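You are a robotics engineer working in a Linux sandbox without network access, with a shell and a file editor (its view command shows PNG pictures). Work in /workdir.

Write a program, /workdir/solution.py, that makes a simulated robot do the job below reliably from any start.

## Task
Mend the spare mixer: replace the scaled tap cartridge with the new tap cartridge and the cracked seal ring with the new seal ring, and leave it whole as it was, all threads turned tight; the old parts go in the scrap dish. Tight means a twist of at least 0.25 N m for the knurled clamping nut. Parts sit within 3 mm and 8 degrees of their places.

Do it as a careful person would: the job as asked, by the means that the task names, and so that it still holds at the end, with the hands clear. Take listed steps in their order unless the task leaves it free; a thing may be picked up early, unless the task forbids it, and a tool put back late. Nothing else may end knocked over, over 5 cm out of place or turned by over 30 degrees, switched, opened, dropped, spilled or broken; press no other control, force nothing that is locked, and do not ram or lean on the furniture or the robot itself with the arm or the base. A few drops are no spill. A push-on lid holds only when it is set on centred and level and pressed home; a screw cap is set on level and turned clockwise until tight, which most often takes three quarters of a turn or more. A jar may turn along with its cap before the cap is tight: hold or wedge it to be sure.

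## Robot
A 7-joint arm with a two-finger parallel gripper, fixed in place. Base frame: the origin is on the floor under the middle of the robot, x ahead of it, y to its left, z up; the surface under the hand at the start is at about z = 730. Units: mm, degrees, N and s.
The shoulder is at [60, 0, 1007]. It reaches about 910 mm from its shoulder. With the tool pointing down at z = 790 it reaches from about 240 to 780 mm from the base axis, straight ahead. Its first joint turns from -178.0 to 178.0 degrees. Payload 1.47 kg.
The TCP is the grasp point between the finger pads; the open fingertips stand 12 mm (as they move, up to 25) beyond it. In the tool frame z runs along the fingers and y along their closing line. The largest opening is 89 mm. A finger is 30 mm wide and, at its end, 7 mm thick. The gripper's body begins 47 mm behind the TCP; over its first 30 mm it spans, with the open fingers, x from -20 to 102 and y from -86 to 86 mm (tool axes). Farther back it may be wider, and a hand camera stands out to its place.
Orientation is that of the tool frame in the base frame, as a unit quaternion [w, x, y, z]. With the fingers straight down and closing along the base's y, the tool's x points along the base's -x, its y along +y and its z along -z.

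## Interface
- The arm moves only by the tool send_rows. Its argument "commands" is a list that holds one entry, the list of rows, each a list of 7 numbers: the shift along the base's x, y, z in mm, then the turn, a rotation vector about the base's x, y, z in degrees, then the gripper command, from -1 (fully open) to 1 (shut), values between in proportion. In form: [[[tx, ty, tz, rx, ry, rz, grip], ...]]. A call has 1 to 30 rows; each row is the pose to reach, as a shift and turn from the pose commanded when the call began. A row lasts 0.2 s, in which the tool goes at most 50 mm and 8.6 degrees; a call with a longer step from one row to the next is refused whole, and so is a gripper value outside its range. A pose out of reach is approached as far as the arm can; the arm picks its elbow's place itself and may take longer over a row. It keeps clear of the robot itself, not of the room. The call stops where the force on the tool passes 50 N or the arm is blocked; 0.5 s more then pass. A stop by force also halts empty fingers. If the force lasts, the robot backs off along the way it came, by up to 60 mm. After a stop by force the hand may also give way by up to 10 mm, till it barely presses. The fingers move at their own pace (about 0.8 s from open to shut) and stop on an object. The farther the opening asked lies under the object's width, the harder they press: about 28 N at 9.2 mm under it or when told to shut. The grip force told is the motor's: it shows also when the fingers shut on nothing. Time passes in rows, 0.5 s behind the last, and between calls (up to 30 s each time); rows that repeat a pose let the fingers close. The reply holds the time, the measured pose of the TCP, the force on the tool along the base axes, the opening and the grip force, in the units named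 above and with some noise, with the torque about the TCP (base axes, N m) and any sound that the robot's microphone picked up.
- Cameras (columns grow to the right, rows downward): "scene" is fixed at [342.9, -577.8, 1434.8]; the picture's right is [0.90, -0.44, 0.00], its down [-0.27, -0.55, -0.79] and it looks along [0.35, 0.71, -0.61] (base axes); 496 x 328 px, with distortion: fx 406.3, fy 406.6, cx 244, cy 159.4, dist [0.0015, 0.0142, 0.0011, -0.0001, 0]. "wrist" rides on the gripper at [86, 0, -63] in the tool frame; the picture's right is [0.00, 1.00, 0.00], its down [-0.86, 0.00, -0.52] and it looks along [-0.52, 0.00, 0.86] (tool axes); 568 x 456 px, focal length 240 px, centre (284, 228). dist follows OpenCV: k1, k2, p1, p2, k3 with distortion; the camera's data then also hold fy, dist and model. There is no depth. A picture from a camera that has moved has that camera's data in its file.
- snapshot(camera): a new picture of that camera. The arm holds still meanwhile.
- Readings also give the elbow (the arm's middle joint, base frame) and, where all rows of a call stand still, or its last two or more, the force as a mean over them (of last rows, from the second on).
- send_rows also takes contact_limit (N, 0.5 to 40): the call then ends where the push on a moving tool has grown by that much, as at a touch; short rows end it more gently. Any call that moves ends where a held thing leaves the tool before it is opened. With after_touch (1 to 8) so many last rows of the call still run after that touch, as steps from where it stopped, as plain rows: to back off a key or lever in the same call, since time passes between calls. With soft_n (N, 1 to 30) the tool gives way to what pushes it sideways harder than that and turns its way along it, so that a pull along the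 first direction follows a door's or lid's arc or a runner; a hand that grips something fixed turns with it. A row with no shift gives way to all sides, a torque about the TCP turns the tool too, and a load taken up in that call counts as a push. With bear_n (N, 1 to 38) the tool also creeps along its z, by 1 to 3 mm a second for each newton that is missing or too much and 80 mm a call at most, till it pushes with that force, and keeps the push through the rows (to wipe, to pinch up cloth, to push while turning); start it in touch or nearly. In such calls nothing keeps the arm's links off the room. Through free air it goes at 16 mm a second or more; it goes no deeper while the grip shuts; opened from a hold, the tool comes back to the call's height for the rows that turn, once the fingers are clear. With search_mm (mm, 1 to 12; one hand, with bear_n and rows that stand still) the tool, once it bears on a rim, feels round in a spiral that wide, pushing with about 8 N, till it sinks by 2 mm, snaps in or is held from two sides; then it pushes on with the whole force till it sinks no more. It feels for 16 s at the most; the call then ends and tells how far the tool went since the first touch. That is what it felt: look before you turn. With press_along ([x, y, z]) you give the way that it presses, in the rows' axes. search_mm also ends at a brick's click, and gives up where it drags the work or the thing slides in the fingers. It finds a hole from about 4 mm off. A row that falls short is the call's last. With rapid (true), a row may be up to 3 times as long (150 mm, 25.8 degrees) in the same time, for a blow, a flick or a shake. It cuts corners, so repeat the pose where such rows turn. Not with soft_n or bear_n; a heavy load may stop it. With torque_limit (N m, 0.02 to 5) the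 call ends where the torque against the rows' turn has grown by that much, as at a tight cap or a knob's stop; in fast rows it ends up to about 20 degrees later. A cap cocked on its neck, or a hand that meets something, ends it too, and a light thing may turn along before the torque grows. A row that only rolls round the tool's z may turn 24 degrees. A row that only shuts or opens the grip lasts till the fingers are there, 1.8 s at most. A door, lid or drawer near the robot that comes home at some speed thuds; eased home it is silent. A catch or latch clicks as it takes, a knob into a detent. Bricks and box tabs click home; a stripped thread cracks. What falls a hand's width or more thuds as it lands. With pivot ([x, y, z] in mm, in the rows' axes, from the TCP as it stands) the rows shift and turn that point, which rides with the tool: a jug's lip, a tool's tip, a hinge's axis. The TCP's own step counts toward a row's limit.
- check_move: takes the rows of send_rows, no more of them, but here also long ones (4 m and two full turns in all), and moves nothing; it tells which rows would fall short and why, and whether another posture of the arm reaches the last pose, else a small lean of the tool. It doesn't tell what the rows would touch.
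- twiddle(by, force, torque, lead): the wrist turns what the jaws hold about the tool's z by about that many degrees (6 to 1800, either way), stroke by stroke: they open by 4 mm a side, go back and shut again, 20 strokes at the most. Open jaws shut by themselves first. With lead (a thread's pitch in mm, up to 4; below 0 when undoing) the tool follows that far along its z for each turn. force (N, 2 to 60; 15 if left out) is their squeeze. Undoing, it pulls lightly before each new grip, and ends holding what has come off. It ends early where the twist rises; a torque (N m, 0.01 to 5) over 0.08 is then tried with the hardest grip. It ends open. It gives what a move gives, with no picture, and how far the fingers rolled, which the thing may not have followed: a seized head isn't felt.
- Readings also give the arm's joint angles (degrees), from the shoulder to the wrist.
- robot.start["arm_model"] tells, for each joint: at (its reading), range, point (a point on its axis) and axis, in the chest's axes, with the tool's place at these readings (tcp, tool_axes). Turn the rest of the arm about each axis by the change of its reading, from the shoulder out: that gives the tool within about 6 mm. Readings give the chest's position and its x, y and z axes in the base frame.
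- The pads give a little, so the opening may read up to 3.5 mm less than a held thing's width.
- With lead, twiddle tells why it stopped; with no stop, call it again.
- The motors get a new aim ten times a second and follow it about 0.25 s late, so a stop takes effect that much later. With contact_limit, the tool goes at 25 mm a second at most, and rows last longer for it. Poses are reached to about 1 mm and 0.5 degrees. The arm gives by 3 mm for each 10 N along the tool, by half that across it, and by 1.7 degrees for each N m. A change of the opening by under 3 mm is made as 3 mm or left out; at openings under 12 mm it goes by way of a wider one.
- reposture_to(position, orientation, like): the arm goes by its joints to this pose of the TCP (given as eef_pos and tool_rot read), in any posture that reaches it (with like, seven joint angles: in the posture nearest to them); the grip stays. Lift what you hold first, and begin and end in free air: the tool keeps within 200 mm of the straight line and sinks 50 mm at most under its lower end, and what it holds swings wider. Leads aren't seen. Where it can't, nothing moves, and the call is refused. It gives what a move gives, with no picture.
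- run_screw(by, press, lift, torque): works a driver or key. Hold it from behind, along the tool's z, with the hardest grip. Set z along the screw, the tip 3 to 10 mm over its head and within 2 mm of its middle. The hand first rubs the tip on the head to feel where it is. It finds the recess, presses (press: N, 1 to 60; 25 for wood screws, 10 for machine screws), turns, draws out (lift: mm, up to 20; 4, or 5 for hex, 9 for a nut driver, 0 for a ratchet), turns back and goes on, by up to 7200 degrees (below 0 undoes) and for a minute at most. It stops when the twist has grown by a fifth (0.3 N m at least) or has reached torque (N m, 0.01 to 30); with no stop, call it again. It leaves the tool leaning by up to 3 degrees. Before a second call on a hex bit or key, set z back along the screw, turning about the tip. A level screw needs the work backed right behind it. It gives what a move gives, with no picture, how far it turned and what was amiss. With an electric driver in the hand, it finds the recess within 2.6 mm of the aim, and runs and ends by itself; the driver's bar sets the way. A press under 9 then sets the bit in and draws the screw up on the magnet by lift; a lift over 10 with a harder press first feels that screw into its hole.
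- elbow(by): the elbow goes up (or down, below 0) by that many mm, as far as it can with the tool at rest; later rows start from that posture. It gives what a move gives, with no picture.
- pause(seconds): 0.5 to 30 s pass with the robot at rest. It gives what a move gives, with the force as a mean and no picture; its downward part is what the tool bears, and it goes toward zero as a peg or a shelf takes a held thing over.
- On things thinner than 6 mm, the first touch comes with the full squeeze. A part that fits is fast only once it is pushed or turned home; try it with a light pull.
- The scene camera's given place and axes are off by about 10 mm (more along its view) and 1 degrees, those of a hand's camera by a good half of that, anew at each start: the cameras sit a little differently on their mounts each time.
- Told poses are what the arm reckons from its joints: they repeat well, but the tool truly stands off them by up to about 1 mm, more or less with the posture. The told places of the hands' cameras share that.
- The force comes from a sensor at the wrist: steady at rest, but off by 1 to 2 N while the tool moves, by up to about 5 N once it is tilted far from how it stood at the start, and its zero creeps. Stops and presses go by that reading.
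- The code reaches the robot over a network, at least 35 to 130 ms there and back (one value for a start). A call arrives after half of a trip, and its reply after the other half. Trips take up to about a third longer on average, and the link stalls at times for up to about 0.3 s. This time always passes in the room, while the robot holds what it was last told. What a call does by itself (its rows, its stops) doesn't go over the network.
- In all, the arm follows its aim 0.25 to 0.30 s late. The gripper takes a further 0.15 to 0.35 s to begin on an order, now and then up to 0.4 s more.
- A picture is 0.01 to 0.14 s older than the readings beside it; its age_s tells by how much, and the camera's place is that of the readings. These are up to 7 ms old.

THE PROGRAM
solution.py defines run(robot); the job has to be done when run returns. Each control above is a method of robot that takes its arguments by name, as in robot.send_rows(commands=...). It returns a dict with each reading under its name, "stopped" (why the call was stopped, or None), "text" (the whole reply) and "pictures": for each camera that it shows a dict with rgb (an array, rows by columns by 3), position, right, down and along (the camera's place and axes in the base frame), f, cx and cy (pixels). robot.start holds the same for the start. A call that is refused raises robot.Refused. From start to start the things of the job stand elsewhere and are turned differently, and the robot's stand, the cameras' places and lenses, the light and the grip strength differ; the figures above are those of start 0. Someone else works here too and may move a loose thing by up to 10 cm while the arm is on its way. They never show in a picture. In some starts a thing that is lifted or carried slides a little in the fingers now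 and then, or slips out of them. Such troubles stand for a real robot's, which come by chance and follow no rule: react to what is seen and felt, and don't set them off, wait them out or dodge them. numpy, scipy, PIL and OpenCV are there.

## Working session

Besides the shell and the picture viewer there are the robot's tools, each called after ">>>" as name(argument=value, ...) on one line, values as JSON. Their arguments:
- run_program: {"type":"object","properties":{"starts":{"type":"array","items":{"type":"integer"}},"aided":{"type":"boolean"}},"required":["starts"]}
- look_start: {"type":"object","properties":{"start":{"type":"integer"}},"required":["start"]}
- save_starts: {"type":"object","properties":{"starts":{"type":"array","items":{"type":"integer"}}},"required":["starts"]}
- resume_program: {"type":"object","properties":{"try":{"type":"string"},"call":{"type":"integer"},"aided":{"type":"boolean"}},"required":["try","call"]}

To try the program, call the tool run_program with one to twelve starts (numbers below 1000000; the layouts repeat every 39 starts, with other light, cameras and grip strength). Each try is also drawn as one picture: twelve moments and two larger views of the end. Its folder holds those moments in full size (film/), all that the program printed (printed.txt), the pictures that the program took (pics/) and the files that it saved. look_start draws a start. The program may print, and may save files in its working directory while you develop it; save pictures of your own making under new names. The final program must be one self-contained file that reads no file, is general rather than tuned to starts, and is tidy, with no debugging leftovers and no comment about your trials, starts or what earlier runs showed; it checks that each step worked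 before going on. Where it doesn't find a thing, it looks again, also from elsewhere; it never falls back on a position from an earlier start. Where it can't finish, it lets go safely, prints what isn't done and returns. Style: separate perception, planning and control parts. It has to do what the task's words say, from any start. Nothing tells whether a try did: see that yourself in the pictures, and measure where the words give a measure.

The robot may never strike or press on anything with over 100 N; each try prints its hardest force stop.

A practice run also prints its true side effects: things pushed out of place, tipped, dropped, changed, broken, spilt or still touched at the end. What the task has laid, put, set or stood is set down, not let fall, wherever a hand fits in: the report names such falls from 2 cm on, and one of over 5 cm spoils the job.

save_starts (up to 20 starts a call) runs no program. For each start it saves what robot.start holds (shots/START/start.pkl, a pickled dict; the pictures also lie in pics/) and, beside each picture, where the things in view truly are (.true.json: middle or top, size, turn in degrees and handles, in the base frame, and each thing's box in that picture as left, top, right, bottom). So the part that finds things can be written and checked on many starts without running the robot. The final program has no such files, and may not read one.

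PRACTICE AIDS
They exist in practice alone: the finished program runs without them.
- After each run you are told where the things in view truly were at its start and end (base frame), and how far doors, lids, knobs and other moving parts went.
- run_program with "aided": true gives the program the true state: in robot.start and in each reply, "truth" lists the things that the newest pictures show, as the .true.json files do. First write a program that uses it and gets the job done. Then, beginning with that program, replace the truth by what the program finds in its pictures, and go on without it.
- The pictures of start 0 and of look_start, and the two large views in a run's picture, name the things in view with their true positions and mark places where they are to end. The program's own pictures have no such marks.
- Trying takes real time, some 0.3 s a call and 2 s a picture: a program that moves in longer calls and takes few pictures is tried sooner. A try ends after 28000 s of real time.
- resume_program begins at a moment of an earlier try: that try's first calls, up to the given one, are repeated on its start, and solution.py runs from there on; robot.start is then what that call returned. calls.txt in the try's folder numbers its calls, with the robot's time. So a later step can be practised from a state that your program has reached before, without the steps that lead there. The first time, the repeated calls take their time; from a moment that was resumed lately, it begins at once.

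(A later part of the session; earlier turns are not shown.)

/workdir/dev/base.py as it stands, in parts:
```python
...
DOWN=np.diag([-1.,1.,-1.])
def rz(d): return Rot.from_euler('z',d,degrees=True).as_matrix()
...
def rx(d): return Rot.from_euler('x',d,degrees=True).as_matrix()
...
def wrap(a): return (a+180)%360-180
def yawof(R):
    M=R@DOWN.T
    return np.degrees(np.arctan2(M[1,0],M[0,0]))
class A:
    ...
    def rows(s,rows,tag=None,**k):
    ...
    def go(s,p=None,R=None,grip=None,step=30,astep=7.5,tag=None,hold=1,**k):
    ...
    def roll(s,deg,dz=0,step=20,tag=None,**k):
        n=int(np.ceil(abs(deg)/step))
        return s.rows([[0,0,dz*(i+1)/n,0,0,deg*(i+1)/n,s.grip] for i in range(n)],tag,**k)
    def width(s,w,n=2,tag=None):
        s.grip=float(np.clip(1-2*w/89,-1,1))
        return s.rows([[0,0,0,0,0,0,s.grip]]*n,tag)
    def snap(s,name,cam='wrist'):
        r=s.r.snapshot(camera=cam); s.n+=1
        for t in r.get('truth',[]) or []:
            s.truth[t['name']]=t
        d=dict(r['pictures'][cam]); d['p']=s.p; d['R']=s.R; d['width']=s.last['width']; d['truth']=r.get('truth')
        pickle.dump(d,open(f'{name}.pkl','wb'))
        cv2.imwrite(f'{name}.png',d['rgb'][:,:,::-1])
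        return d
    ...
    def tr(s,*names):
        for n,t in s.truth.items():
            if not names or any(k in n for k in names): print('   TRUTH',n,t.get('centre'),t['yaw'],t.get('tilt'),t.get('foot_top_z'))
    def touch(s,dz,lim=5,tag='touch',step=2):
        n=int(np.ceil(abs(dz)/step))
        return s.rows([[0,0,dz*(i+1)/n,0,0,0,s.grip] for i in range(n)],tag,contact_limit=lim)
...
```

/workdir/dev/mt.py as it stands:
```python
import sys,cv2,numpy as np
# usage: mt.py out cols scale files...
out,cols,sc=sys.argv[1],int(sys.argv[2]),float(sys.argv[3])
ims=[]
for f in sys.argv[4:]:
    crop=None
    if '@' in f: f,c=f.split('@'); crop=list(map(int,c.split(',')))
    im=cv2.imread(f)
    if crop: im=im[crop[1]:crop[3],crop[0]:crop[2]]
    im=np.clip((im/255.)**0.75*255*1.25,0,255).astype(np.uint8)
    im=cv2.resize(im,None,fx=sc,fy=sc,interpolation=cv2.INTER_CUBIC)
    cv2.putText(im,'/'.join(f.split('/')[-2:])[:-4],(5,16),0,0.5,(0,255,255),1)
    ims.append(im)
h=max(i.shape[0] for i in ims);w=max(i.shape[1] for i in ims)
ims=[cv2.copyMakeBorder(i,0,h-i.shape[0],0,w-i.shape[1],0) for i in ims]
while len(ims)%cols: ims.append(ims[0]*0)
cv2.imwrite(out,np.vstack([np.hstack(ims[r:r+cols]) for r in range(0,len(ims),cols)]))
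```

```bash
cd /workdir; tail -3 runs/022_start1/calls.txt; d=$(ls -d runs/* | tail -1); echo $d; cut -c1-200 $d/printed.txt | head -40
```

```text
80 144.6 s snapshot
81 146.8 s send_rows
82 146.9 s snapshot
runs/023_start1
[4 touch] p=[ 500.1 -200.1  807.7] y=180.0 F=[0.5 0.5 0.1] Tz=0.02 w=9.4 g=28 j7=-27 stopped in row 11: the force on the tool changed by as much as was asked
   TRUTH scaled tap cartridge [500.0, -200.0, 764.0] -90.0 0 [730.0, 798.0]
   TRUTH cracked seal ring [504.0, -200.0, 760.0] -88.0 35 [743.0, 777.0]
   TRUTH scaled tap cartridge [500.0, -200.0, 764.0] -90.0 0 [730.0, 798.0]
   TRUTH cracked seal ring [504.0, -199.0, 760.0] -88.0 35 [743.0, 777.0]
[9 ring] p=[ 503.6 -199.3  778.3] y=180.0 F=[ 0.7  0.3 -0.4] Tz=0.0 w=47.2 g=28 j7=-28 
   TRUTH scaled tap cartridge [500.0, -199.0, 764.0] -90.0 0 [730.0, 798.0]
   TRUTH cracked seal ring [504.0, -199.0, 760.0] -88.0 35 [743.0, 777.0]
[11 lev] p=[ 503.7 -199.4  780.7] y=180.0 F=[ 0.6  0.4 -0.6] Tz=0.01 w=47.2 g=27 j7=-28 
   TRUTH scaled tap cartridge [500.0, -199.0, 764.0] -90.0 0 [730.0, 798.0]
   TRUTH cracked seal ring [504.0, -199.0, 762.0] -88.0 35 [745.0, 779.0]
[13 lev] p=[ 498.9 -199.4  784. ] y=180.0 F=[ 0.3  0.6 -0.6] Tz=0.0 w=47.2 g=28 j7=-43 
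   TRUTH scaled tap cartridge [500.0, -199.0, 764.0] -90.0 0 [730.0, 798.0]
   TRUTH cracked seal ring [503.0, -199.0, 766.0] -88.0 21 [754.0, 778.0]
[15 lev] p=[ 492.2 -199.9  782.7] y=-179.9 F=[ 0.3  0.3 -0.5] Tz=-0.01 w=47.2 g=27 j7=-93 
   TRUTH scaled tap cartridge [501.0, -199.0, 764.0] -90.0 0 [730.0, 798.0]
   TRUTH cracked seal ring [501.0, -200.0, 766.0] -88.0 7 [759.0, 773.0]
[17 lev] p=[ 490.9 -199.1  782.3] y=-179.8 F=[-0.2  0.7 -0.7] Tz=-0.04 w=47.2 g=28 j7=-106 
   TRUTH scaled tap cartridge [500.0, -200.0, 764.0] -91.0 0 [730.0, 798.0]
   TRUTH cracked seal ring [500.0, -199.0, 766.0] -88.0 5 [760.0, 772.0]
[19 lev] p=[ 490.8 -199.4  771.3] y=-179.8 F=[ 0.2  0.6 -0.8] Tz=-0.03 w=47.2 g=28 j7=-120 
   TRUTH scaled tap cartridge [500.0, -200.0, 764.0] -91.0 0 [730.0, 798.0]
   TRUTH cracked seal ring [500.0, -199.0, 755.0] -88.0 5 [749.0, 762.0]
[21 lev] p=[ 490.7 -199.9  760.2] y=-179.8 F=[ 0.1  0.2 -0.6] Tz=-0.01 w=47.2 g=28 j7=-133 
   TRUTH scaled tap cartridge [500.0, -200.0, 764.0] -91.0 0 [730.0, 798.0]
   TRUTH cracked seal ring [500.0, -200.0, 744.0] -88.0 5 [738.0, 751.0]
   TRUTH scaled tap cartridge [500.0, -200.0, 764.0] -91.0 0 [730.0, 798.0]
   TRUTH cracked seal ring [499.0, -199.0, 734.0] -89.0 0 [730.0, 738.0]
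[28 t] p=[713.8 238.9 899.7] y=-85.1 F=[ 0.2  0.6 -0.5] Tz=0.01 w=60.5 g=0 j7=-61 
[29 roll] p=[713.6 240.4 899.6] y=94.9 F=[ 0.3  0.4 -0.6] Tz=0.0 w=60.5 g=0 j7=114 
[33 dn] p=[713.9 239.3 784.2] y=95.2 F=[ 0.5  0.5 -0.5] Tz=0.0 w=60.5 g=0 j7=117 
[34 grip] p=[713.9 239.2 784.3] y=95.2 F=[ 0.4  0.4 -0.5] Tz=0.0 w=34.7 g=28 j7=117 
   TRUTH new tap cartridge [714.0, 239.0, 764.0] -175.0 0 [730.0, 798.0]
[39 pre] p=[615.1   8.5 909.6] y=180.0 F=[ 0.3  0.4 -0.9] Tz=0.02 w=34.7 g=27 j7=20 
   TRUTH new tap cartridge [617.0, 9.0, 889.0] -90.0 0 [855.0, 923.0]
[41 touch] p=[615.3   7.8 902.3] y=-179.9 F=[0.  0.3 0.4] Tz=0.02 w=34.7 g=27 j7=20 stopped in row 9: the force on the tool changed by as much as was asked
   TRUTH new tap cartridge [617.0, 9.0, 882.0] -90.0 0 [848.0, 916.0]
```

```bash
cd /workdir; tail -3 runs/023_start1/calls.txt; cat > dev/e16.py <<'E'
def run(robot):
    a=A(robot,1); a.snap('z','scene'); T=a.truth
    mx,my=615,7.6
    a.rows([[0,0,0,0,0,0,1]]*3,'search',bear_n=8,search_mm=4); a.snap('k00'); a.tr('new tap')
    a.touch(-30,8,step=1.5); a.snap('k01'); a.tr('new tap')
    a.width(55); a.snap('k02'); a.tr('new tap')
    R=rz(-90)@DOWN
    a.go([*a.cp[:2],965]); x,y=506,96
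    a.go([x,y,965],R); a.width(60); a.go([x,y,756]); a.width(0,tag='grip'); a.go([x,y,965],step=20); a.go([mx,my,965]); a.go([mx,my,916]); a.snap('k05'); a.tr('new seal')
    a.go([mx,my,904],step=2,tag='stem'); a.snap('k06'); a.tr('new seal')
    a.width(44,tag='w44'); a.snap('k07'); a.tr('new seal')
    a.width(0,tag='w0'); a.snap('k08'); a.tr('new seal')
    a.touch(-30,4,step=1.5); a.snap('k09'); a.tr('new seal')
    a.touch(-20,4,step=1); a.snap('k10'); a.tr('new seal')
E
cat dev/base.py dev/e16.py > solution.py
```

```text
121 195.0 s snapshot
122 197.4 s send_rows
123 197.5 s snapshot
```

>>> resume_program(try="runs/023_start1", call=122, aided=true)

```text
start 1: the program ran to its end; ended at 242 s after 26 calls; force stops 0; side effects: seal ring is still touched; seal ring does not stay where it was left; picture: runs/024_start1/film.png
truly, at the start (base frame, mm): new tap cartridge middle [714.0, 239.0, 764.0], turned -175.0 degrees; new seal ring middle [506.0, 96.0, 734.0], turned 70.0 degrees; dome cover middle [615.0, 8.0, 854.0], turned -90.0 degrees; tap handle middle [615.0, -31.0, 889.0], turned -90.0 degrees; scrap dish top [632.0, -182.0, 734.0], turned -67.0 degrees
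truly, at the end (base frame, mm): new tap cartridge middle [614.0, 8.0, 856.0], turned -92.0 degrees; new seal ring middle [619.0, 7.0, 866.0], turned 68.0 degrees; dome cover middle [431.0, 60.0, 750.0], turned -90.0 degrees; tap handle middle [431.0, -99.0, 743.0], turned -90.0 degrees; scaled tap cartridge middle [500.0, -200.0, 764.0], turned -91.0 degrees; cracked seal ring middle [499.0, -199.0, 734.0], turned -89.0 degrees; scrap dish top [632.0, -182.0, 734.0], turned -67.0 degrees; scrap dish middle [632.0, -182.0, 744.0], turned -67.0 degrees; tap leaflet middle [862.0, -129.0, 863.0], turned -88.0 degrees
[2 search] p=[612.1   7.6 876.3] y=179.3 F=[ 0.4  0.2 -0.2] Tz=0.02 w=34.7 g=27 j7=21 the tool went since the first touch: [-3.3, -0.3, -25.9] | stopped in row 3: it sank and bears again, or is held from two sides
   TRUTH new tap cartridge [614.0, 8.0, 856.0] -91.0 0 [822.0, 890.0]
[4 touch] p=[612.    7.6 876.3] y=179.3 F=[0.1 0.4 0.1] Tz=0.02 w=34.7 g=28 j7=21 stopped in row 4: the force on the tool changed by as much as was asked
   TRUTH new tap cartridge [614.0, 8.0, 856.0] -91.0 0 [822.0, 890.0]
   TRUTH new tap cartridge [614.0, 8.0, 856.0] -91.0 0 [822.0, 890.0]
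[12 grip] p=[505.9  96.1 755.3] y=-90.0 F=[ 0.5  0.3 -0.3] Tz=0.01 w=21.4 g=28 j7=-44 
   TRUTH new seal ring [616.0, 7.0, 894.0] 68.0 0 [890.0, 899.0]
[17 stem] p=[614.9   7.4 903.5] y=-90.0 F=[ 0.6  0.4 -0.5] Tz=0.01 w=39.4 g=28 j7=-65 
   TRUTH new seal ring [615.0, 7.0, 883.0] 68.0 0 [879.0, 887.0]
[19 w44] p=[615.    7.4 903.6] y=-90.0 F=[ 0.6  0.2 -0.4] Tz=0.01 w=60.8 g=18 j7=-65 
   TRUTH new seal ring [618.0, 7.0, 888.0] 68.0 4 [882.0, 894.0]
[21 w0] p=[615.    7.4 903.6] y=-90.0 F=[ 0.6  0.3 -0.4] Tz=0.02 w=61.6 g=25 j7=-65 
   TRUTH new seal ring [618.0, 7.0, 888.0] 68.0 4 [882.0, 894.0]
[23 touch] p=[619.    7.6 882.7] y=-90.2 F=[ 5.9 -0.4  8.1] Tz=0.03 w=50.3 g=7 j7=-64 stopped in row 20: the force on the tool changed by as much as was asked
   TRUTH new seal ring [620.0, 7.0, 867.0] 68.0 1 [862.0, 871.0]
[25 touch] p=[618.4   8.  881.9] y=-90.2 F=[ 0.6  0.2 -0.4] Tz=0.02 w=49.9 g=26 j7=-64 stopped in row 3: the force on the tool changed by as much as was asked
   TRUTH new seal ring [619.0, 7.0, 866.0] 68.0 0 [862.0, 870.0]
```

```bash
cd /workdir; d=$(ls -d runs/* | tail -1); echo $d; cut -c1-300 $d/printed.txt | head -10;  python3 dev/mt.py tmp/m.png 4 1.5 $d/k{00,02,05,06,07,08,09,10}.png@150,130,420,420
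```

```text
runs/024_start1
[2 search] p=[612.1   7.6 876.3] y=179.3 F=[ 0.4  0.2 -0.2] Tz=0.02 w=34.7 g=27 j7=21 the tool went since the first touch: [-3.3, -0.3, -25.9] | stopped in row 3: it sank and bears again, or is held from two sides
   TRUTH new tap cartridge [614.0, 8.0, 856.0] -91.0 0 [822.0, 890.0]
[4 touch] p=[612.    7.6 876.3] y=179.3 F=[0.1 0.4 0.1] Tz=0.02 w=34.7 g=28 j7=21 stopped in row 4: the force on the tool changed by as much as was asked
   TRUTH new tap cartridge [614.0, 8.0, 856.0] -91.0 0 [822.0, 890.0]
   TRUTH new tap cartridge [614.0, 8.0, 856.0] -91.0 0 [822.0, 890.0]
[12 grip] p=[505.9  96.1 755.3] y=-90.0 F=[ 0.5  0.3 -0.3] Tz=0.01 w=21.4 g=28 j7=-44 
   TRUTH new seal ring [616.0, 7.0, 894.0] 68.0 0 [890.0, 899.0]
[17 stem] p=[614.9   7.4 903.5] y=-90.0 F=[ 0.6  0.4 -0.5] Tz=0.01 w=39.4 g=28 j7=-65 
   TRUTH new seal ring [615.0, 7.0, 883.0] 68.0 0 [879.0, 887.0]
[19 w44] p=[615.    7.4 903.6] y=-90.0 F=[ 0.6  0.2 -0.4] Tz=0.01 w=60.8 g=18 j7=-65 
```

View /workdir/tmp/m.png

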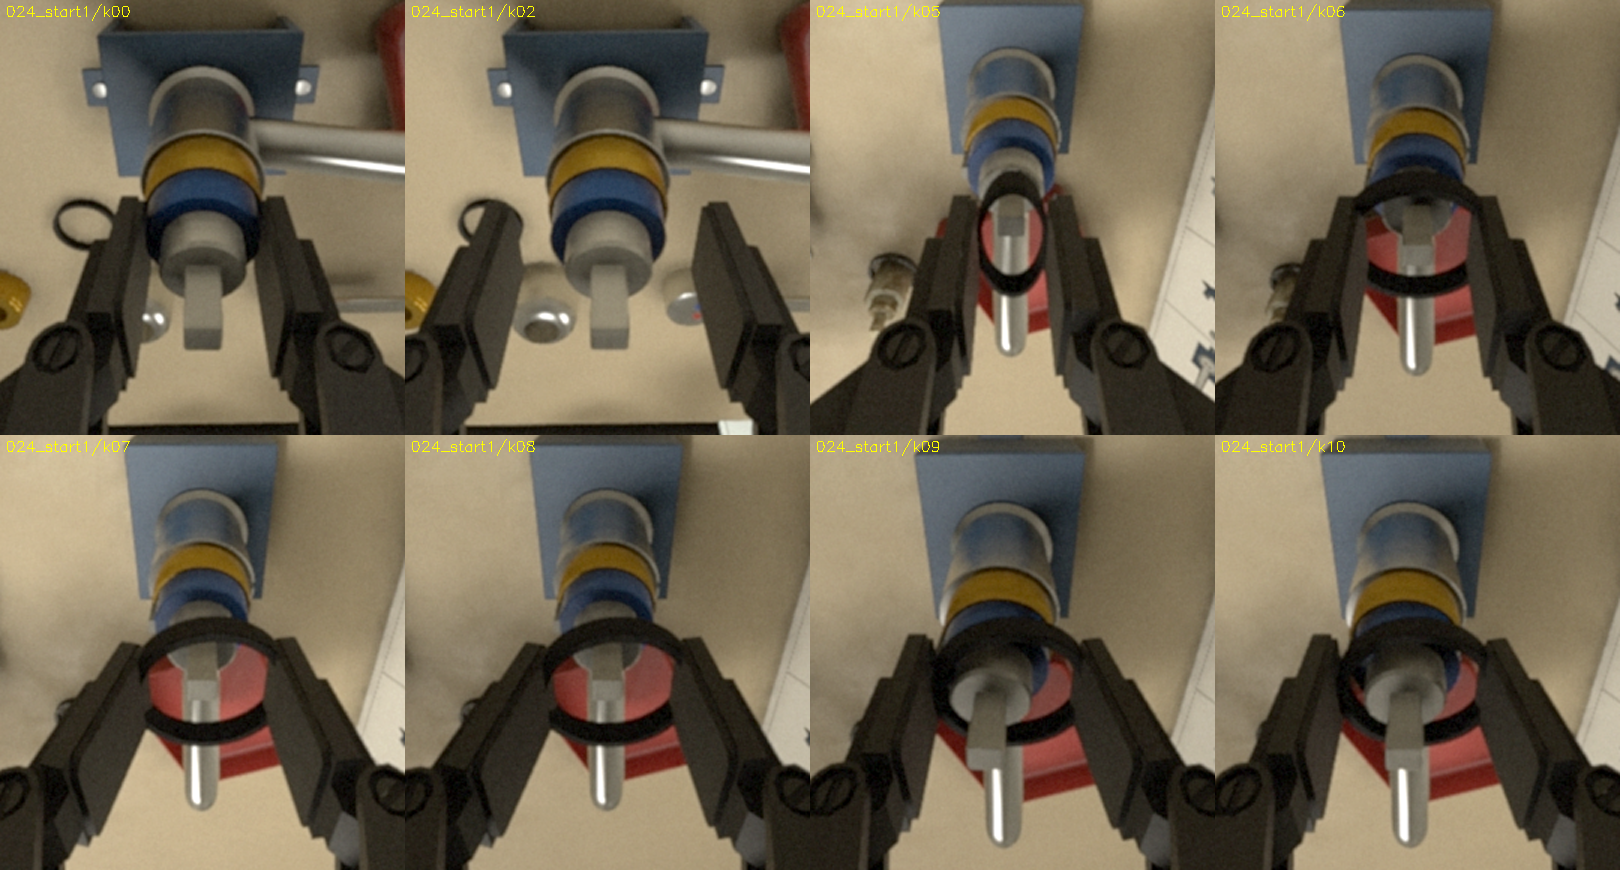

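```bash
cd /workdir; sed -n 122,132p runs/024_start1/calls.txt; cat > dev/e17.py <<'E'
def run(robot):
    a=A(robot,-0.2); a.snap('z','scene'); T=a.truth
    mx,my=614.5,7.6
    R=rz(-180)@DOWN
    a.go([*a.cp[:2],965]); x,y=506,96
    a.go([x,y+16,965],R); a.width(26); a.go([x,y+16,790]); a.snap('k00'); a.go([x,y+16,757.5],step=10); a.width(0,tag='grip'); a.snap('k01'); a.tr('new seal')
    a.go([x,y+16,965],step=20); a.snap('k02'); a.tr('new seal')
    a.go([mx,my+26.7,965]); a.go([mx,my+26.7,896]); a.snap('k03'); a.tr('new seal')
    a.touch(-12,2,step=0.6); a.snap('k04'); a.tr('new seal')
    a.width(14,tag='open'); a.snap('k05'); a.tr('new seal')
    a.go([mx,my+26.7,930]); a.width(62)
    R=rz(-90)@DOWN
    a.go([mx,my,930],R); a.snap('k06'); a.tr('new seal')
    def pose(c,th,d=20):
        Rr=rx(-th)@R
        return np.array(c)-Rr[:,2]*d,Rr
    c=[mx,my+4.5,854]
    a.go(*pose(c,31,65),tag='pre'); a.snap('k07'); print(a.last['joint angles'])
    a.go(*pose(c,31),tag='in'); a.width(0,tag='grip'); a.snap('k08'); a.tr('new seal')
    for cc,th in (([mx,my+4.5,857],31),([mx,my+3.5,861],15),([mx,my+1,865],0),([mx,my,865],0),([mx,my,855],0)):
        a.go(*pose(cc,th),step=3,astep=4,tag='lev'); a.snap(f'k1{31-th}_{cc[2]}'); a.tr('new seal')
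    a.touch(-22,3,step=0.8); a.snap('k20'); a.tr('new seal')
E
cat dev/base.py dev/e17.py > solution.py
```

```text
122 197.4 s send_rows
123 197.5 s snapshot
124 206.8 s send_rows
125 206.9 s snapshot
126 208.3 s send_rows
127 208.4 s snapshot
128 209.9 s send_rows
129 210.0 s snapshot
130 211.4 s send_rows
131 214.8 s send_rows
132 216.2 s send_rows
```

>>> resume_program(try="runs/024_start1", call=128, aided=true)

```text
start 1: the program ran to its end; ended at 254 s after 39 calls; force stops 0; side effects: seal ring is still touched; picture: runs/025_start1/film.png
truly, at the start (base frame, mm): new tap cartridge middle [714.0, 239.0, 764.0], turned -175.0 degrees; new seal ring middle [506.0, 96.0, 734.0], turned 70.0 degrees; dome cover middle [615.0, 8.0, 854.0], turned -90.0 degrees; tap handle middle [615.0, -31.0, 889.0], turned -90.0 degrees; scrap dish top [632.0, -182.0, 734.0], turned -67.0 degrees
truly, at the end (base frame, mm): new tap cartridge middle [614.0, 8.0, 856.0], turned -91.0 degrees; new seal ring middle [615.0, 5.0, 853.0], turned 73.0 degrees; dome cover middle [431.0, 60.0, 750.0], turned -90.0 degrees; tap handle middle [431.0, -99.0, 743.0], turned -90.0 degrees; scaled tap cartridge middle [500.0, -200.0, 764.0], turned -91.0 degrees; cracked seal ring middle [499.0, -199.0, 734.0], turned -89.0 degrees; scrap dish top [632.0, -182.0, 734.0], turned -67.0 degrees; scrap dish middle [632.0, -182.0, 744.0], turned -67.0 degrees; tap leaflet middle [862.0, -129.0, 863.0], turned -88.0 degrees
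[8 grip] p=[506.5 112.2 757.2] y=179.8 F=[ 0.5  0.5 -0.4] Tz=0.03 w=9.8 g=28 j7=41 
   TRUTH new seal ring [507.0, 94.0, 735.0] 73.0 0 [731.0, 739.0]
   TRUTH new seal ring [506.0, 93.0, 943.0] 73.0 1 [939.0, 947.0]
   TRUTH new seal ring [615.0, 16.0, 874.0] 74.0 0 [869.0, 878.0]
[15 touch] p=[614.3  34.5 888.9] y=-180.0 F=[0.5 0.3 0. ] Tz=0.01 w=9.8 g=28 j7=23 stopped in row 15: the force on the tool changed by as much as was asked
   TRUTH new seal ring [615.0, 16.0, 867.0] 74.0 0 [863.0, 871.0]
[17 open] p=[614.3  34.6 889.1] y=-180.0 F=[0.6 0.6 0. ] Tz=0.0 w=13.7 g=0 j7=23 
   TRUTH new seal ring [614.0, 16.0, 863.0] 77.0 5 [856.0, 869.0]
   TRUTH new seal ring [614.0, 16.0, 863.0] 77.0 6 [856.0, 870.0]
[23 pre] p=[614.9  45.8 910.5] y=-90.2 F=[ 0.   0.2 -0.4] Tz=0.01 w=61.6 g=0 j7=-46 
[-26.0, 39.0, 57.0, 92.1, -58.2, 88.7, -46.5]
[25 in] p=[614.3  23.1 870.9] y=-89.9 F=[ 0.   0.3 -0.5] Tz=0.02 w=61.6 g=0 j7=-45 
[26 grip] p=[614.8  22.5 871.2] y=-89.9 F=[-0.1  0.  -0.5] Tz=0.02 w=47.6 g=28 j7=-45 
   TRUTH new seal ring [615.0, 15.0, 863.0] 74.0 7 [855.0, 871.0]
[28 lev] p=[614.9  22.2 874.4] y=-89.9 F=[ 0.  -0.1 -0.4] Tz=0.0 w=47.6 g=28 j7=-45 
   TRUTH new seal ring [615.0, 15.0, 866.0] 74.0 7 [859.0, 874.0]
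[30 lev] p=[614.6  16.3 880.4] y=-89.8 F=[ 0.4  0.1 -0.2] Tz=-0.01 w=47.6 g=28 j7=-53 
   TRUTH new seal ring [615.0, 11.0, 870.0] 74.0 9 [862.0, 879.0]
[32 lev] p=[614.6   8.9 885.4] y=-90.0 F=[ 0.6  0.4 -0.4] Tz=0.0 w=47.6 g=28 j7=-61 
   TRUTH new seal ring [615.0, 7.0, 874.0] 73.0 24 [859.0, 889.0]
[34 lev] p=[615.    7.2 885.3] y=-90.0 F=[ 0.7  0.2 -0.5] Tz=0.0 w=47.6 g=28 j7=-61 
   TRUTH new seal ring [615.0, 5.0, 874.0] 73.0 24 [859.0, 889.0]
[36 lev] p=[614.9   7.5 874.9] y=-90.0 F=[ 0.6  0.4 -0.3] Tz=0.01 w=47.6 g=28 j7=-61 
   TRUTH new seal ring [615.0, 5.0, 864.0] 73.0 24 [848.0, 879.0]
[38 touch] p=[614.7   7.4 864.8] y=-90.0 F=[0.5 0.1 0. ] Tz=0.02 w=47.6 g=28 j7=-60 stopped in row 17: the force on the tool changed by as much as was asked
   TRUTH new seal ring [615.0, 5.0, 853.0] 73.0 24 [838.0, 869.0]
```

```bash
cd /workdir; d=$(ls -d runs/* | tail -1); echo $d; cut -c1-200 $d/printed.txt | head -14;  python3 dev/mt.py tmp/m.png 4 1.5 $d/k{01,03,04,05,06,08,131_855,20}.png@150,130,420,420
```

```text
runs/025_start1
[8 grip] p=[506.5 112.2 757.2] y=179.8 F=[ 0.5  0.5 -0.4] Tz=0.03 w=9.8 g=28 j7=41 
   TRUTH new seal ring [507.0, 94.0, 735.0] 73.0 0 [731.0, 739.0]
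   TRUTH new seal ring [506.0, 93.0, 943.0] 73.0 1 [939.0, 947.0]
   TRUTH new seal ring [615.0, 16.0, 874.0] 74.0 0 [869.0, 878.0]
[15 touch] p=[614.3  34.5 888.9] y=-180.0 F=[0.5 0.3 0. ] Tz=0.01 w=9.8 g=28 j7=23 stopped in row 15: the force on the tool changed by as much as was asked
   TRUTH new seal ring [615.0, 16.0, 867.0] 74.0 0 [863.0, 871.0]
[17 open] p=[614.3  34.6 889.1] y=-180.0 F=[0.6 0.6 0. ] Tz=0.0 w=13.7 g=0 j7=23 
   TRUTH new seal ring [614.0, 16.0, 863.0] 77.0 5 [856.0, 869.0]
   TRUTH new seal ring [614.0, 16.0, 863.0] 77.0 6 [856.0, 870.0]
[23 pre] p=[614.9  45.8 910.5] y=-90.2 F=[ 0.   0.2 -0.4] Tz=0.01 w=61.6 g=0 j7=-46 
[-26.0, 39.0, 57.0, 92.1, -58.2, 88.7, -46.5]
[25 in] p=[614.3  23.1 870.9] y=-89.9 F=[ 0.   0.3 -0.5] Tz=0.02 w=61.6 g=0 j7=-45 
[26 grip] p=[614.8  22.5 871.2] y=-89.9 F=[-0.1  0.  -0.5] Tz=0.02 w=47.6 g=28 j7=-45 
   TRUTH new seal ring [615.0, 15.0, 863.0] 74.0 7 [855.0, 871.0]
```

View /workdir/tmp/m.png

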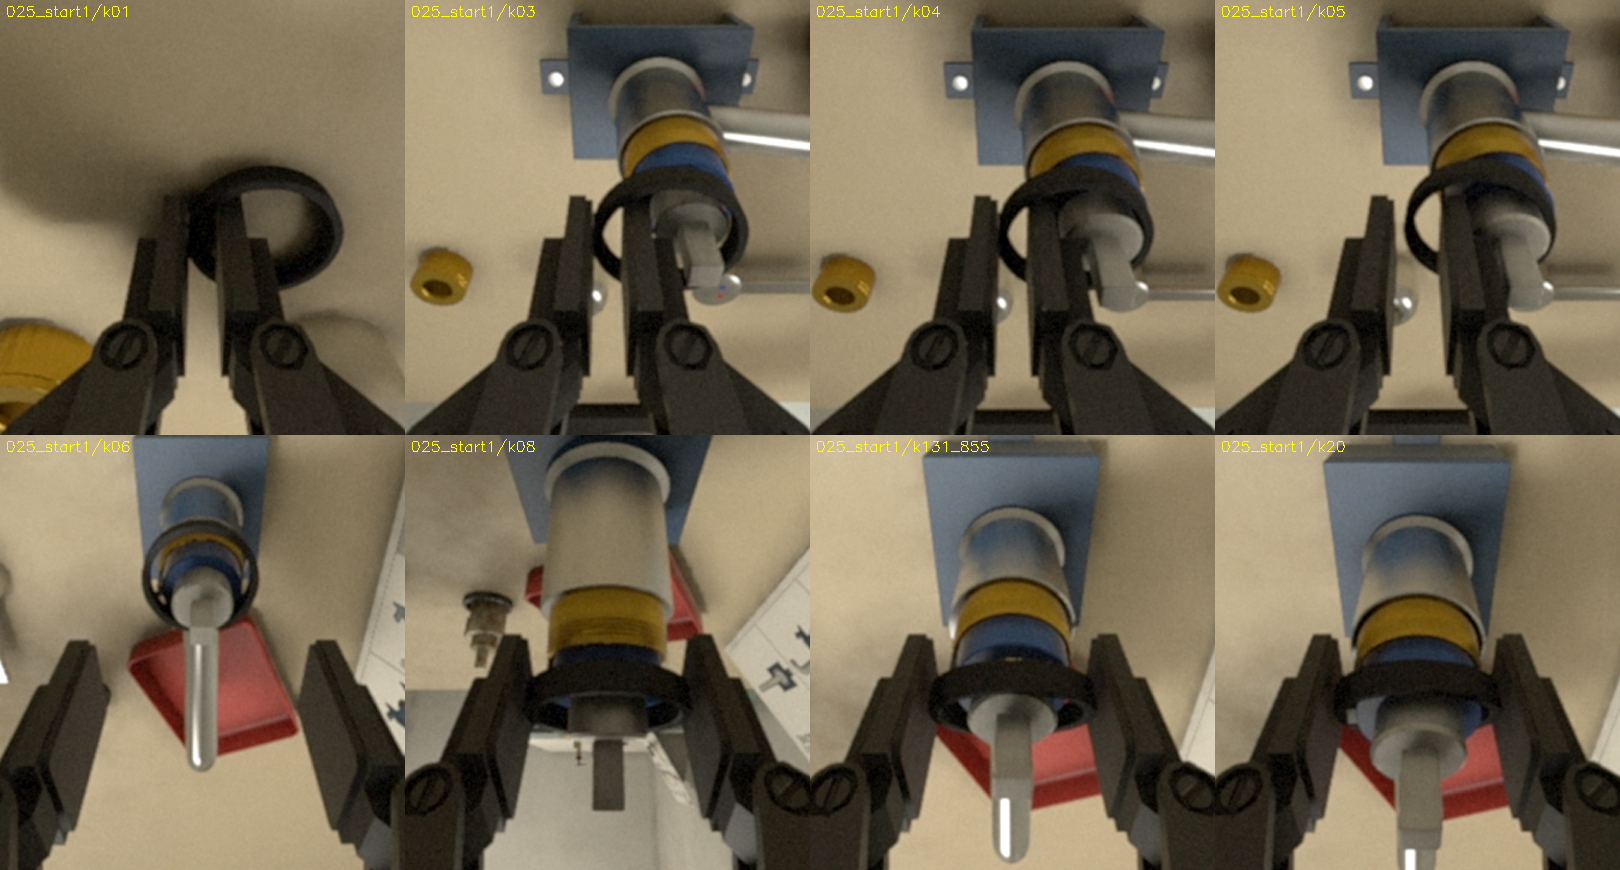

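```bash
cd /workdir; sed -n 145,153p runs/025_start1/calls.txt; cat > dev/e18.py <<'E'
def run(robot):
    a=A(robot,-0.39); a.snap('z','scene'); T=a.truth
    mx,my=614.5,7.6
    R=rz(-90)@DOWN
    def pose(c,th,d=20):
        Rr=rx(-th)@R
        return np.array(c)-Rr[:,2]*d,Rr
    c=[mx,my+8.3,863]
    a.go(*pose(c,6),tag='in'); a.width(0,tag='grip'); a.snap('k08'); a.tr('new seal')
    for cc,th in (([mx,my+8,866],6),([mx,my,866],0),([mx,my,855],0)):
        a.go(*pose(cc,th),step=3,astep=4,tag='lev'); a.snap(f'k1{31-th}_{cc[2]}'); a.tr('new seal')
    a.touch(-22,3,step=0.8); a.snap('k20'); a.tr('new seal')
    if a.p[2]>860:
        a.rows([[0,0,0,0,0,0,1]]*3,'search',bear_n=5,search_mm=2.5); a.snap('k21'); a.tr('new seal')
    a.width(60); a.go([*a.cp[:2],965]); a.snap('k22'); a.tr('new seal')
    # nut
    x,y=430,181
    a.go([x,y,965],R); a.width(66); a.go([x,y,760]); a.snap('n0'); a.width(0,tag='nut'); a.snap('n1'); a.tr('nut')
    a.go([x,y,965]); a.go([mx,my,965]); a.go([mx,my,925]); a.snap('n2'); a.tr('nut')
    a.touch(-45,4,step=1.5); a.snap('n3'); a.tr('nut')
    a.touch(-20,4,step=1); a.snap('n4'); a.tr('nut')
E
cat dev/base.py dev/e18.py > solution.py
```

```text
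145 231.4 s send_rows
146 231.4 s snapshot
147 232.6 s send_rows
148 234.6 s send_rows
149 237.8 s send_rows
150 237.8 s snapshot
151 239.6 s send_rows
152 239.7 s snapshot
153 240.9 s send_rows
```

>>> resume_program(try="runs/025_start1", call=149, aided=true)

```text
start 1: the program ran to its end; ended at 293 s after 31 calls; force stops 0; side effects: tap nut is still touched; picture: runs/026_start1/film.png
truly, at the start (base frame, mm): new tap cartridge middle [714.0, 239.0, 764.0], turned -175.0 degrees; new seal ring middle [506.0, 96.0, 734.0], turned 70.0 degrees; dome cover middle [615.0, 8.0, 854.0], turned -90.0 degrees; tap handle middle [615.0, -31.0, 889.0], turned -90.0 degrees; scrap dish top [632.0, -182.0, 734.0], turned -67.0 degrees
truly, at the end (base frame, mm): new tap cartridge middle [614.0, 8.0, 856.0], turned -91.0 degrees; new seal ring middle [615.0, 8.0, 836.0], turned 78.0 degrees; knurled clamping nut middle [615.0, 8.0, 857.0], turned -99.0 degrees; dome cover middle [431.0, 60.0, 750.0], turned -90.0 degrees; tap handle middle [431.0, -99.0, 743.0], turned -90.0 degrees; scaled tap cartridge middle [500.0, -200.0, 764.0], turned -91.0 degrees; cracked seal ring middle [499.0, -199.0, 734.0], turned -89.0 degrees; scrap dish top [632.0, -182.0, 734.0], turned -67.0 degrees; scrap dish middle [632.0, -182.0, 744.0], turned -67.0 degrees; tap leaflet middle [862.0, -129.0, 863.0], turned -88.0 degrees
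[2 in] p=[614.1  18.3 882.5] y=-90.2 F=[ 0.5  0.4 -0.4] Tz=0.0 w=61.6 g=0 j7=-57 
[3 grip] p=[614.   18.1 882.9] y=-90.2 F=[ 0.6  0.3 -0.3] Tz=0.0 w=48.0 g=27 j7=-57 
   TRUTH new seal ring [614.0, 15.0, 863.0] 77.0 6 [856.0, 870.0]
[5 lev] p=[614.9  17.5 886.3] y=-90.2 F=[ 0.4  0.3 -0.7] Tz=0.01 w=48.0 g=28 j7=-57 
   TRUTH new seal ring [615.0, 15.0, 866.0] 77.0 6 [859.0, 873.0]
[7 lev] p=[615.2   7.6 886.8] y=-90.2 F=[ 0.8  0.2 -0.1] Tz=0.0 w=48.0 g=27 j7=-61 
   TRUTH new seal ring [615.0, 8.0, 866.0] 78.0 1 [862.0, 871.0]
[9 lev] p=[614.5   7.1 874.8] y=-90.2 F=[ 0.6  0.2 -0.2] Tz=0.02 w=48.0 g=28 j7=-61 
   TRUTH new seal ring [615.0, 7.0, 855.0] 78.0 1 [850.0, 859.0]
[11 touch] p=[614.8   7.8 870.7] y=-90.2 F=[ 0.6  0.4 -0.5] Tz=0.02 w=48.0 g=28 j7=-61 stopped in row 8: the force on the tool changed by as much as was asked
   TRUTH new seal ring [615.0, 7.0, 851.0] 78.0 1 [846.0, 855.0]
[13 search] p=[614.2   9.  856.2] y=-90.2 F=[ 0.7 -5.5  5.9] Tz=-0.07 w=48.0 g=28 j7=-60 the tool went since the first touch: [-0.4, 1.2, -0.4]
   TRUTH new seal ring [615.0, 8.0, 836.0] 78.0 0 [832.0, 840.0]
   TRUTH new seal ring [615.0, 8.0, 836.0] 78.0 0 [832.0, 840.0]
[22 nut] p=[428.8 185.2 757.7] y=-90.9 F=[ 0.4  0.4 -0.4] Tz=0.0 w=47.2 g=27 j7=-32 
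   TRUTH knurled clamping nut [429.0, 181.0, 742.0] -99.0 0 [730.0, 753.0]
   TRUTH knurled clamping nut [613.0, 8.0, 906.0] -99.0 0 [895.0, 918.0]
[28 touch] p=[613.3  11.5 877.1] y=-90.8 F=[ 0.6  0.4 -1.4] Tz=0.02 w=47.2 g=28 j7=-63 
   TRUTH knurled clamping nut [614.0, 8.0, 861.0] -99.0 0 [850.0, 873.0]
[30 touch] p=[614.7  11.7 873.2] y=-90.8 F=[ 1.3  0.5 -0.3] Tz=0.04 w=47.2 g=27 j7=-63 stopped in row 7: the force on the tool changed by as much as was asked
   TRUTH knurled clamping nut [615.0, 8.0, 857.0] -99.0 0 [845.0, 868.0]
```

```bash
cd /workdir; d=$(ls -d runs/* | tail -1); echo $d; cut -c1-200 $d/printed.txt | head -14;  python3 dev/mt.py tmp/m.png 4 1.5 $d/{k08,k131_855,k20,k22,n0,n1,n2,n4}.png@150,130,420,420
```

```text
runs/026_start1
[2 in] p=[614.1  18.3 882.5] y=-90.2 F=[ 0.5  0.4 -0.4] Tz=0.0 w=61.6 g=0 j7=-57 
[3 grip] p=[614.   18.1 882.9] y=-90.2 F=[ 0.6  0.3 -0.3] Tz=0.0 w=48.0 g=27 j7=-57 
   TRUTH new seal ring [614.0, 15.0, 863.0] 77.0 6 [856.0, 870.0]
[5 lev] p=[614.9  17.5 886.3] y=-90.2 F=[ 0.4  0.3 -0.7] Tz=0.01 w=48.0 g=28 j7=-57 
   TRUTH new seal ring [615.0, 15.0, 866.0] 77.0 6 [859.0, 873.0]
[7 lev] p=[615.2   7.6 886.8] y=-90.2 F=[ 0.8  0.2 -0.1] Tz=0.0 w=48.0 g=27 j7=-61 
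   TRUTH new seal ring [615.0, 8.0, 866.0] 78.0 1 [862.0, 871.0]
[9 lev] p=[614.5   7.1 874.8] y=-90.2 F=[ 0.6  0.2 -0.2] Tz=0.02 w=48.0 g=28 j7=-61 
   TRUTH new seal ring [615.0, 7.0, 855.0] 78.0 1 [850.0, 859.0]
[11 touch] p=[614.8   7.8 870.7] y=-90.2 F=[ 0.6  0.4 -0.5] Tz=0.02 w=48.0 g=28 j7=-61 stopped in row 8: the force on the tool changed by as much as was asked
   TRUTH new seal ring [615.0, 7.0, 851.0] 78.0 1 [846.0, 855.0]
[13 search] p=[614.2   9.  856.2] y=-90.2 F=[ 0.7 -5.5  5.9] Tz=-0.07 w=48.0 g=28 j7=-60 the tool went since the first touch: [-0.4, 1.2, -0.4]
   TRUTH new seal ring [615.0, 8.0, 836.0] 78.0 0 [832.0, 840.0]
   TRUTH new seal ring [615.0, 8.0, 836.0] 78.0 0 [832.0, 840.0]
```

View /workdir/tmp/m.png

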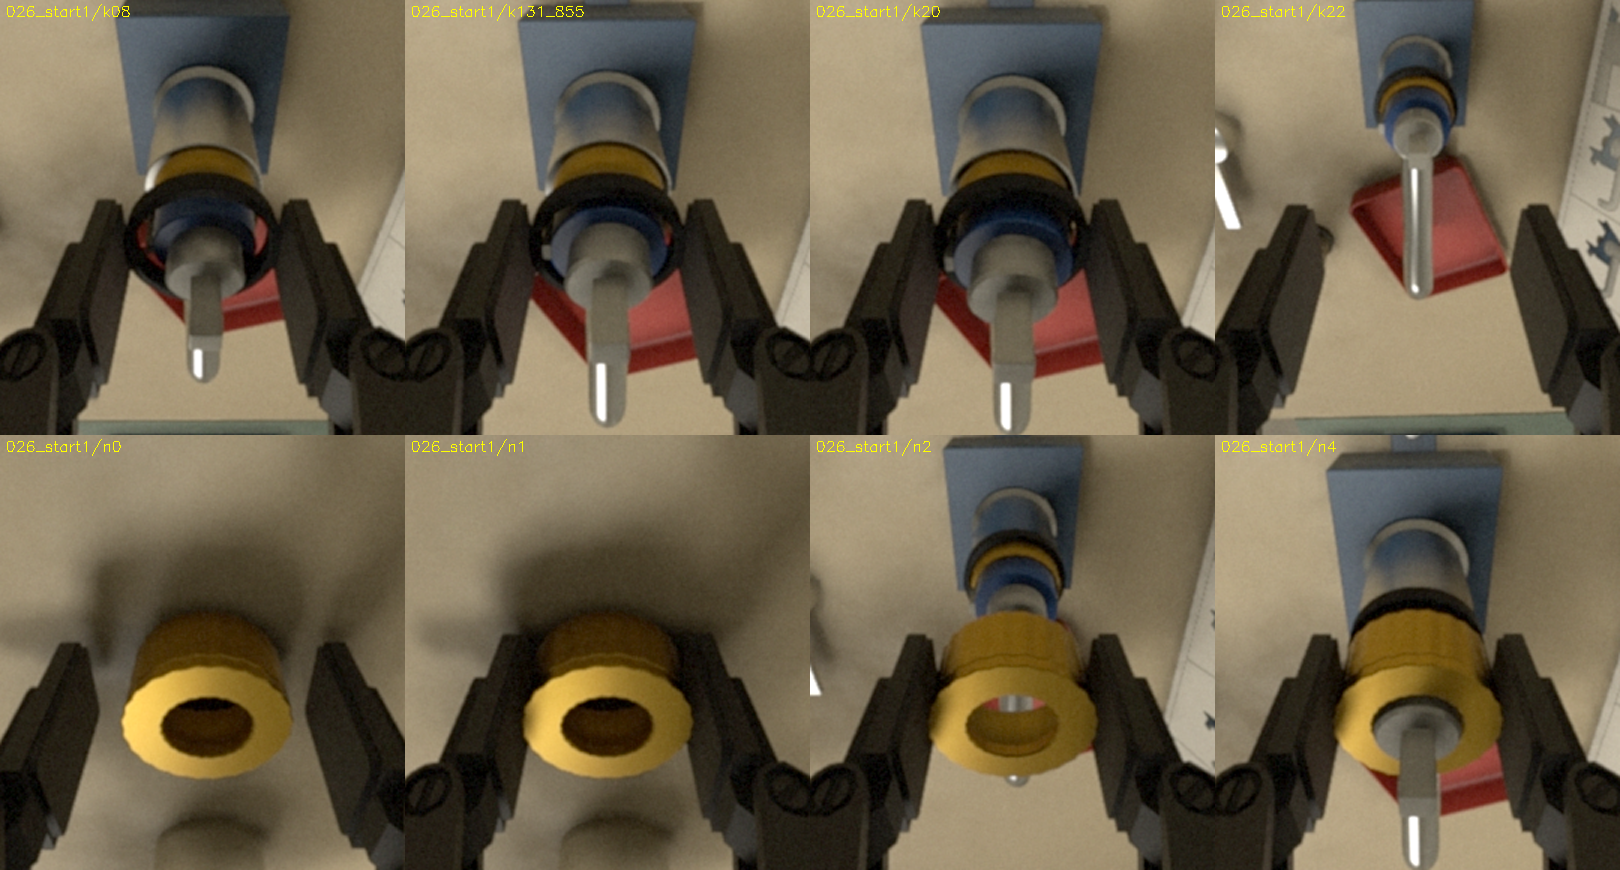

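```bash
cd /workdir; tail -2 runs/026_start1/calls.txt; cat > dev/e19.py <<'E'
def run(robot):
    a=A(robot,1); a.snap('z','scene'); T=a.truth
    mx,my=614.8,7.6
    R=rz(-90)@DOWN
    a.width(60); a.go([mx,my,873.5],R); a.go([mx,my,873.5],rz(-50)@DOWN); 
    for k in range(6):
        a.width(0,tag='grip'); 
        r=a.roll(-270,-1.5*270/360,tag='do',step=10,torque_limit=0.3); a.snap(f't{k}'); a.tr('nut'); print(r['wrist_torque'])
        if r['stopped']: break
        a.width(58); a.roll(270)
    r=robot.pause(seconds=0.5); print(r['text'])
    for k in range(3):
        r=a.roll(-8,0,tag='more',step=2,torque_limit=0.5); print(r['wrist_torque']); a.snap(f'u{k}'); a.tr('nut')
    a.width(62); a.go([mx,my,965]); a.roll(wrap(-90-yawof(a.R)) if a.last['joint angles'][6]<80 else (-90-yawof(a.R))%360,tag='back')
    x,y=431,60
    a.go([x,y,965],R); a.width(74); a.go([x,y,758]); a.width(0,tag='dome'); a.snap('d1'); a.tr('dome')
    a.go([x,y,965]); a.go([mx,my,965]); a.go([mx,my,920]); a.snap('d2'); a.tr('dome')
    a.touch(-45,4,step=1.5); a.snap('d3'); a.tr('dome')
    for i in range(4):
        a.touch(-20,(4,8,16,30)[i],step=1); a.snap(f'd{4+i}'); a.tr('dome')
E
cat dev/base.py dev/e19.py > solution.py
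```

```text
179 293.1 s send_rows
180 293.2 s snapshot
```

>>> resume_program(try="runs/026_start1", call=179, aided=true)

```text
start 1: the program ran to its end; ended at 393 s after 56 calls; force stops 0; side effects: tap dome is still touched; picture: runs/027_start1/film.png
truly, at the start (base frame, mm): new tap cartridge middle [714.0, 239.0, 764.0], turned -175.0 degrees; new seal ring middle [506.0, 96.0, 734.0], turned 70.0 degrees; dome cover middle [615.0, 8.0, 854.0], turned -90.0 degrees; tap handle middle [615.0, -31.0, 889.0], turned -90.0 degrees; scrap dish top [632.0, -182.0, 734.0], turned -67.0 degrees
truly, at the end (base frame, mm): new tap cartridge middle [614.0, 8.0, 856.0], turned -91.0 degrees; dome cover middle [615.0, 8.0, 854.0], turned -90.0 degrees; tap handle middle [431.0, -99.0, 743.0], turned -90.0 degrees; scaled tap cartridge middle [500.0, -200.0, 764.0], turned -91.0 degrees; cracked seal ring middle [499.0, -199.0, 734.0], turned -89.0 degrees; scrap dish top [632.0, -182.0, 734.0], turned -67.0 degrees; scrap dish middle [632.0, -182.0, 744.0], turned -67.0 degrees; tap leaflet middle [862.0, -129.0, 863.0], turned -88.0 degrees
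, 852.0] -112.0 0 [841.0, 864.0]
[-0.33, 0.68, -0.27]
time_s: 352.9
eef_pos: [613.8, 8.6, 869.4]
tool_rot: [0.0, 0.545, 0.839, 0.001]
contact_force: [0.8, 1.6, 1.2]
mean force: [1.0, 1.97, 0.4]
wrist_torque: [-0.28, 0.7, -0.19]
width: 46.4
gripper_force: 28.1
joint angles: [-52.4, 41.9, 66.0, 102.5, -42.4, 64.7, -86.0]
elbow: [226.8, -137.9, 1211.0]
chest position: [-0.0, -0.0, 1007.1]
chest axes: [[1.0, 0.0, 0.0], [0.0, 1.0, 0.0], [0.0, 0.0, 1.0]]
[28 more] p=[613.9   8.7 869.3] y=-69.1 F=[ 2.   2.1 -0.3] Tz=-0.02 w=46.4 g=28 j7=-83 stopped in row 3: the torque grew by the amount asked
[0.11, -0.38, -0.02]
   TRUTH knurled clamping nut [615.0, 8.0, 852.0] -114.0 0 [841.0, 864.0]
[30 more] p=[613.9   8.7 869.3] y=-70.3 F=[ 1.7  2.1 -0.3] Tz=-0.26 w=46.4 g=27 j7=-82 stopped in row 3: the torque grew by the amount asked
[0.09, -0.39, -0.26]
   TRUTH knurled clamping nut [615.0, 8.0, 852.0] -115.0 0 [841.0, 864.0]
[32 more] p=[613.9   9.  869.2] y=-71.4 F=[2.  1.1 0.2] Tz=-0.2 w=46.4 g=28 j7=-81 stopped in row 3: the torque grew by the amount asked
[-0.15, 0.7, -0.2]
   TRUTH knurled clamping nut [615.0, 8.0, 852.0] -116.0 0 [841.0, 864.0]
[36 back] p=[614.9   7.8 964.4] y=-90.3 F=[ 0.5  0.3 -0.5] Tz=0.01 w=62.0 g=0 j7=-68 
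[40 dome] p=[430.6  59.7 758.2] y=-89.5 F=[0.6 0.7 0. ] Tz=0.01 w=52.6 g=28 j7=-56 
   TRUTH dome cover [431.0, 60.0, 751.0] -90.0 0 [730.0, 771.0]
   TRUTH dome cover [615.0, 8.0, 913.0] -90.0 0 [892.0, 933.0]
[46 touch] p=[615.2   7.  875.2] y=-89.5 F=[ 0.6  0.6 -0.6] Tz=0.01 w=52.6 g=28 j7=-68 
   TRUTH dome cover [615.0, 7.0, 867.0] -90.0 0 [847.0, 888.0]
[48 touch] p=[614.9   7.4 863.4] y=-89.5 F=[0.4 0.6 0. ] Tz=0.01 w=52.6 g=28 j7=-67 stopped in row 14: the force on the tool changed by as much as was asked
   TRUTH dome cover [615.0, 8.0, 856.0] -90.0 0 [835.0, 876.0]
[50 touch] p=[615.    7.3 863.4] y=-89.5 F=[0.1 0.3 0.5] Tz=0.01 w=52.6 g=28 j7=-67 stopped in row 6: the force on the tool changed by as much as was asked
   TRUTH dome cover [615.0, 8.0, 856.0] -90.0 0 [835.0, 876.0]
[52 touch] p=[615.1   7.4 863.3] y=-89.5 F=[-0.9  0.1  1.4] Tz=0.01 w=52.6 g=28 j7=-67 stopped in row 10: the force on the tool changed by as much as was asked
   TRUTH dome cover [616.0, 8.0, 856.0] -90.0 0 [835.0, 876.0]
[54 touch] p=[614.9   7.4 861.9] y=-89.5 F=[0.1 0.5 0.4] Tz=-0.01 w=52.6 g=27 j7=-67 heard: snap | stopped in row 17: the force on the tool changed by as much as was asked
   TRUTH dome cover [615.0, 8.0, 854.0] -90.0 0 [834.0, 875.0]
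```

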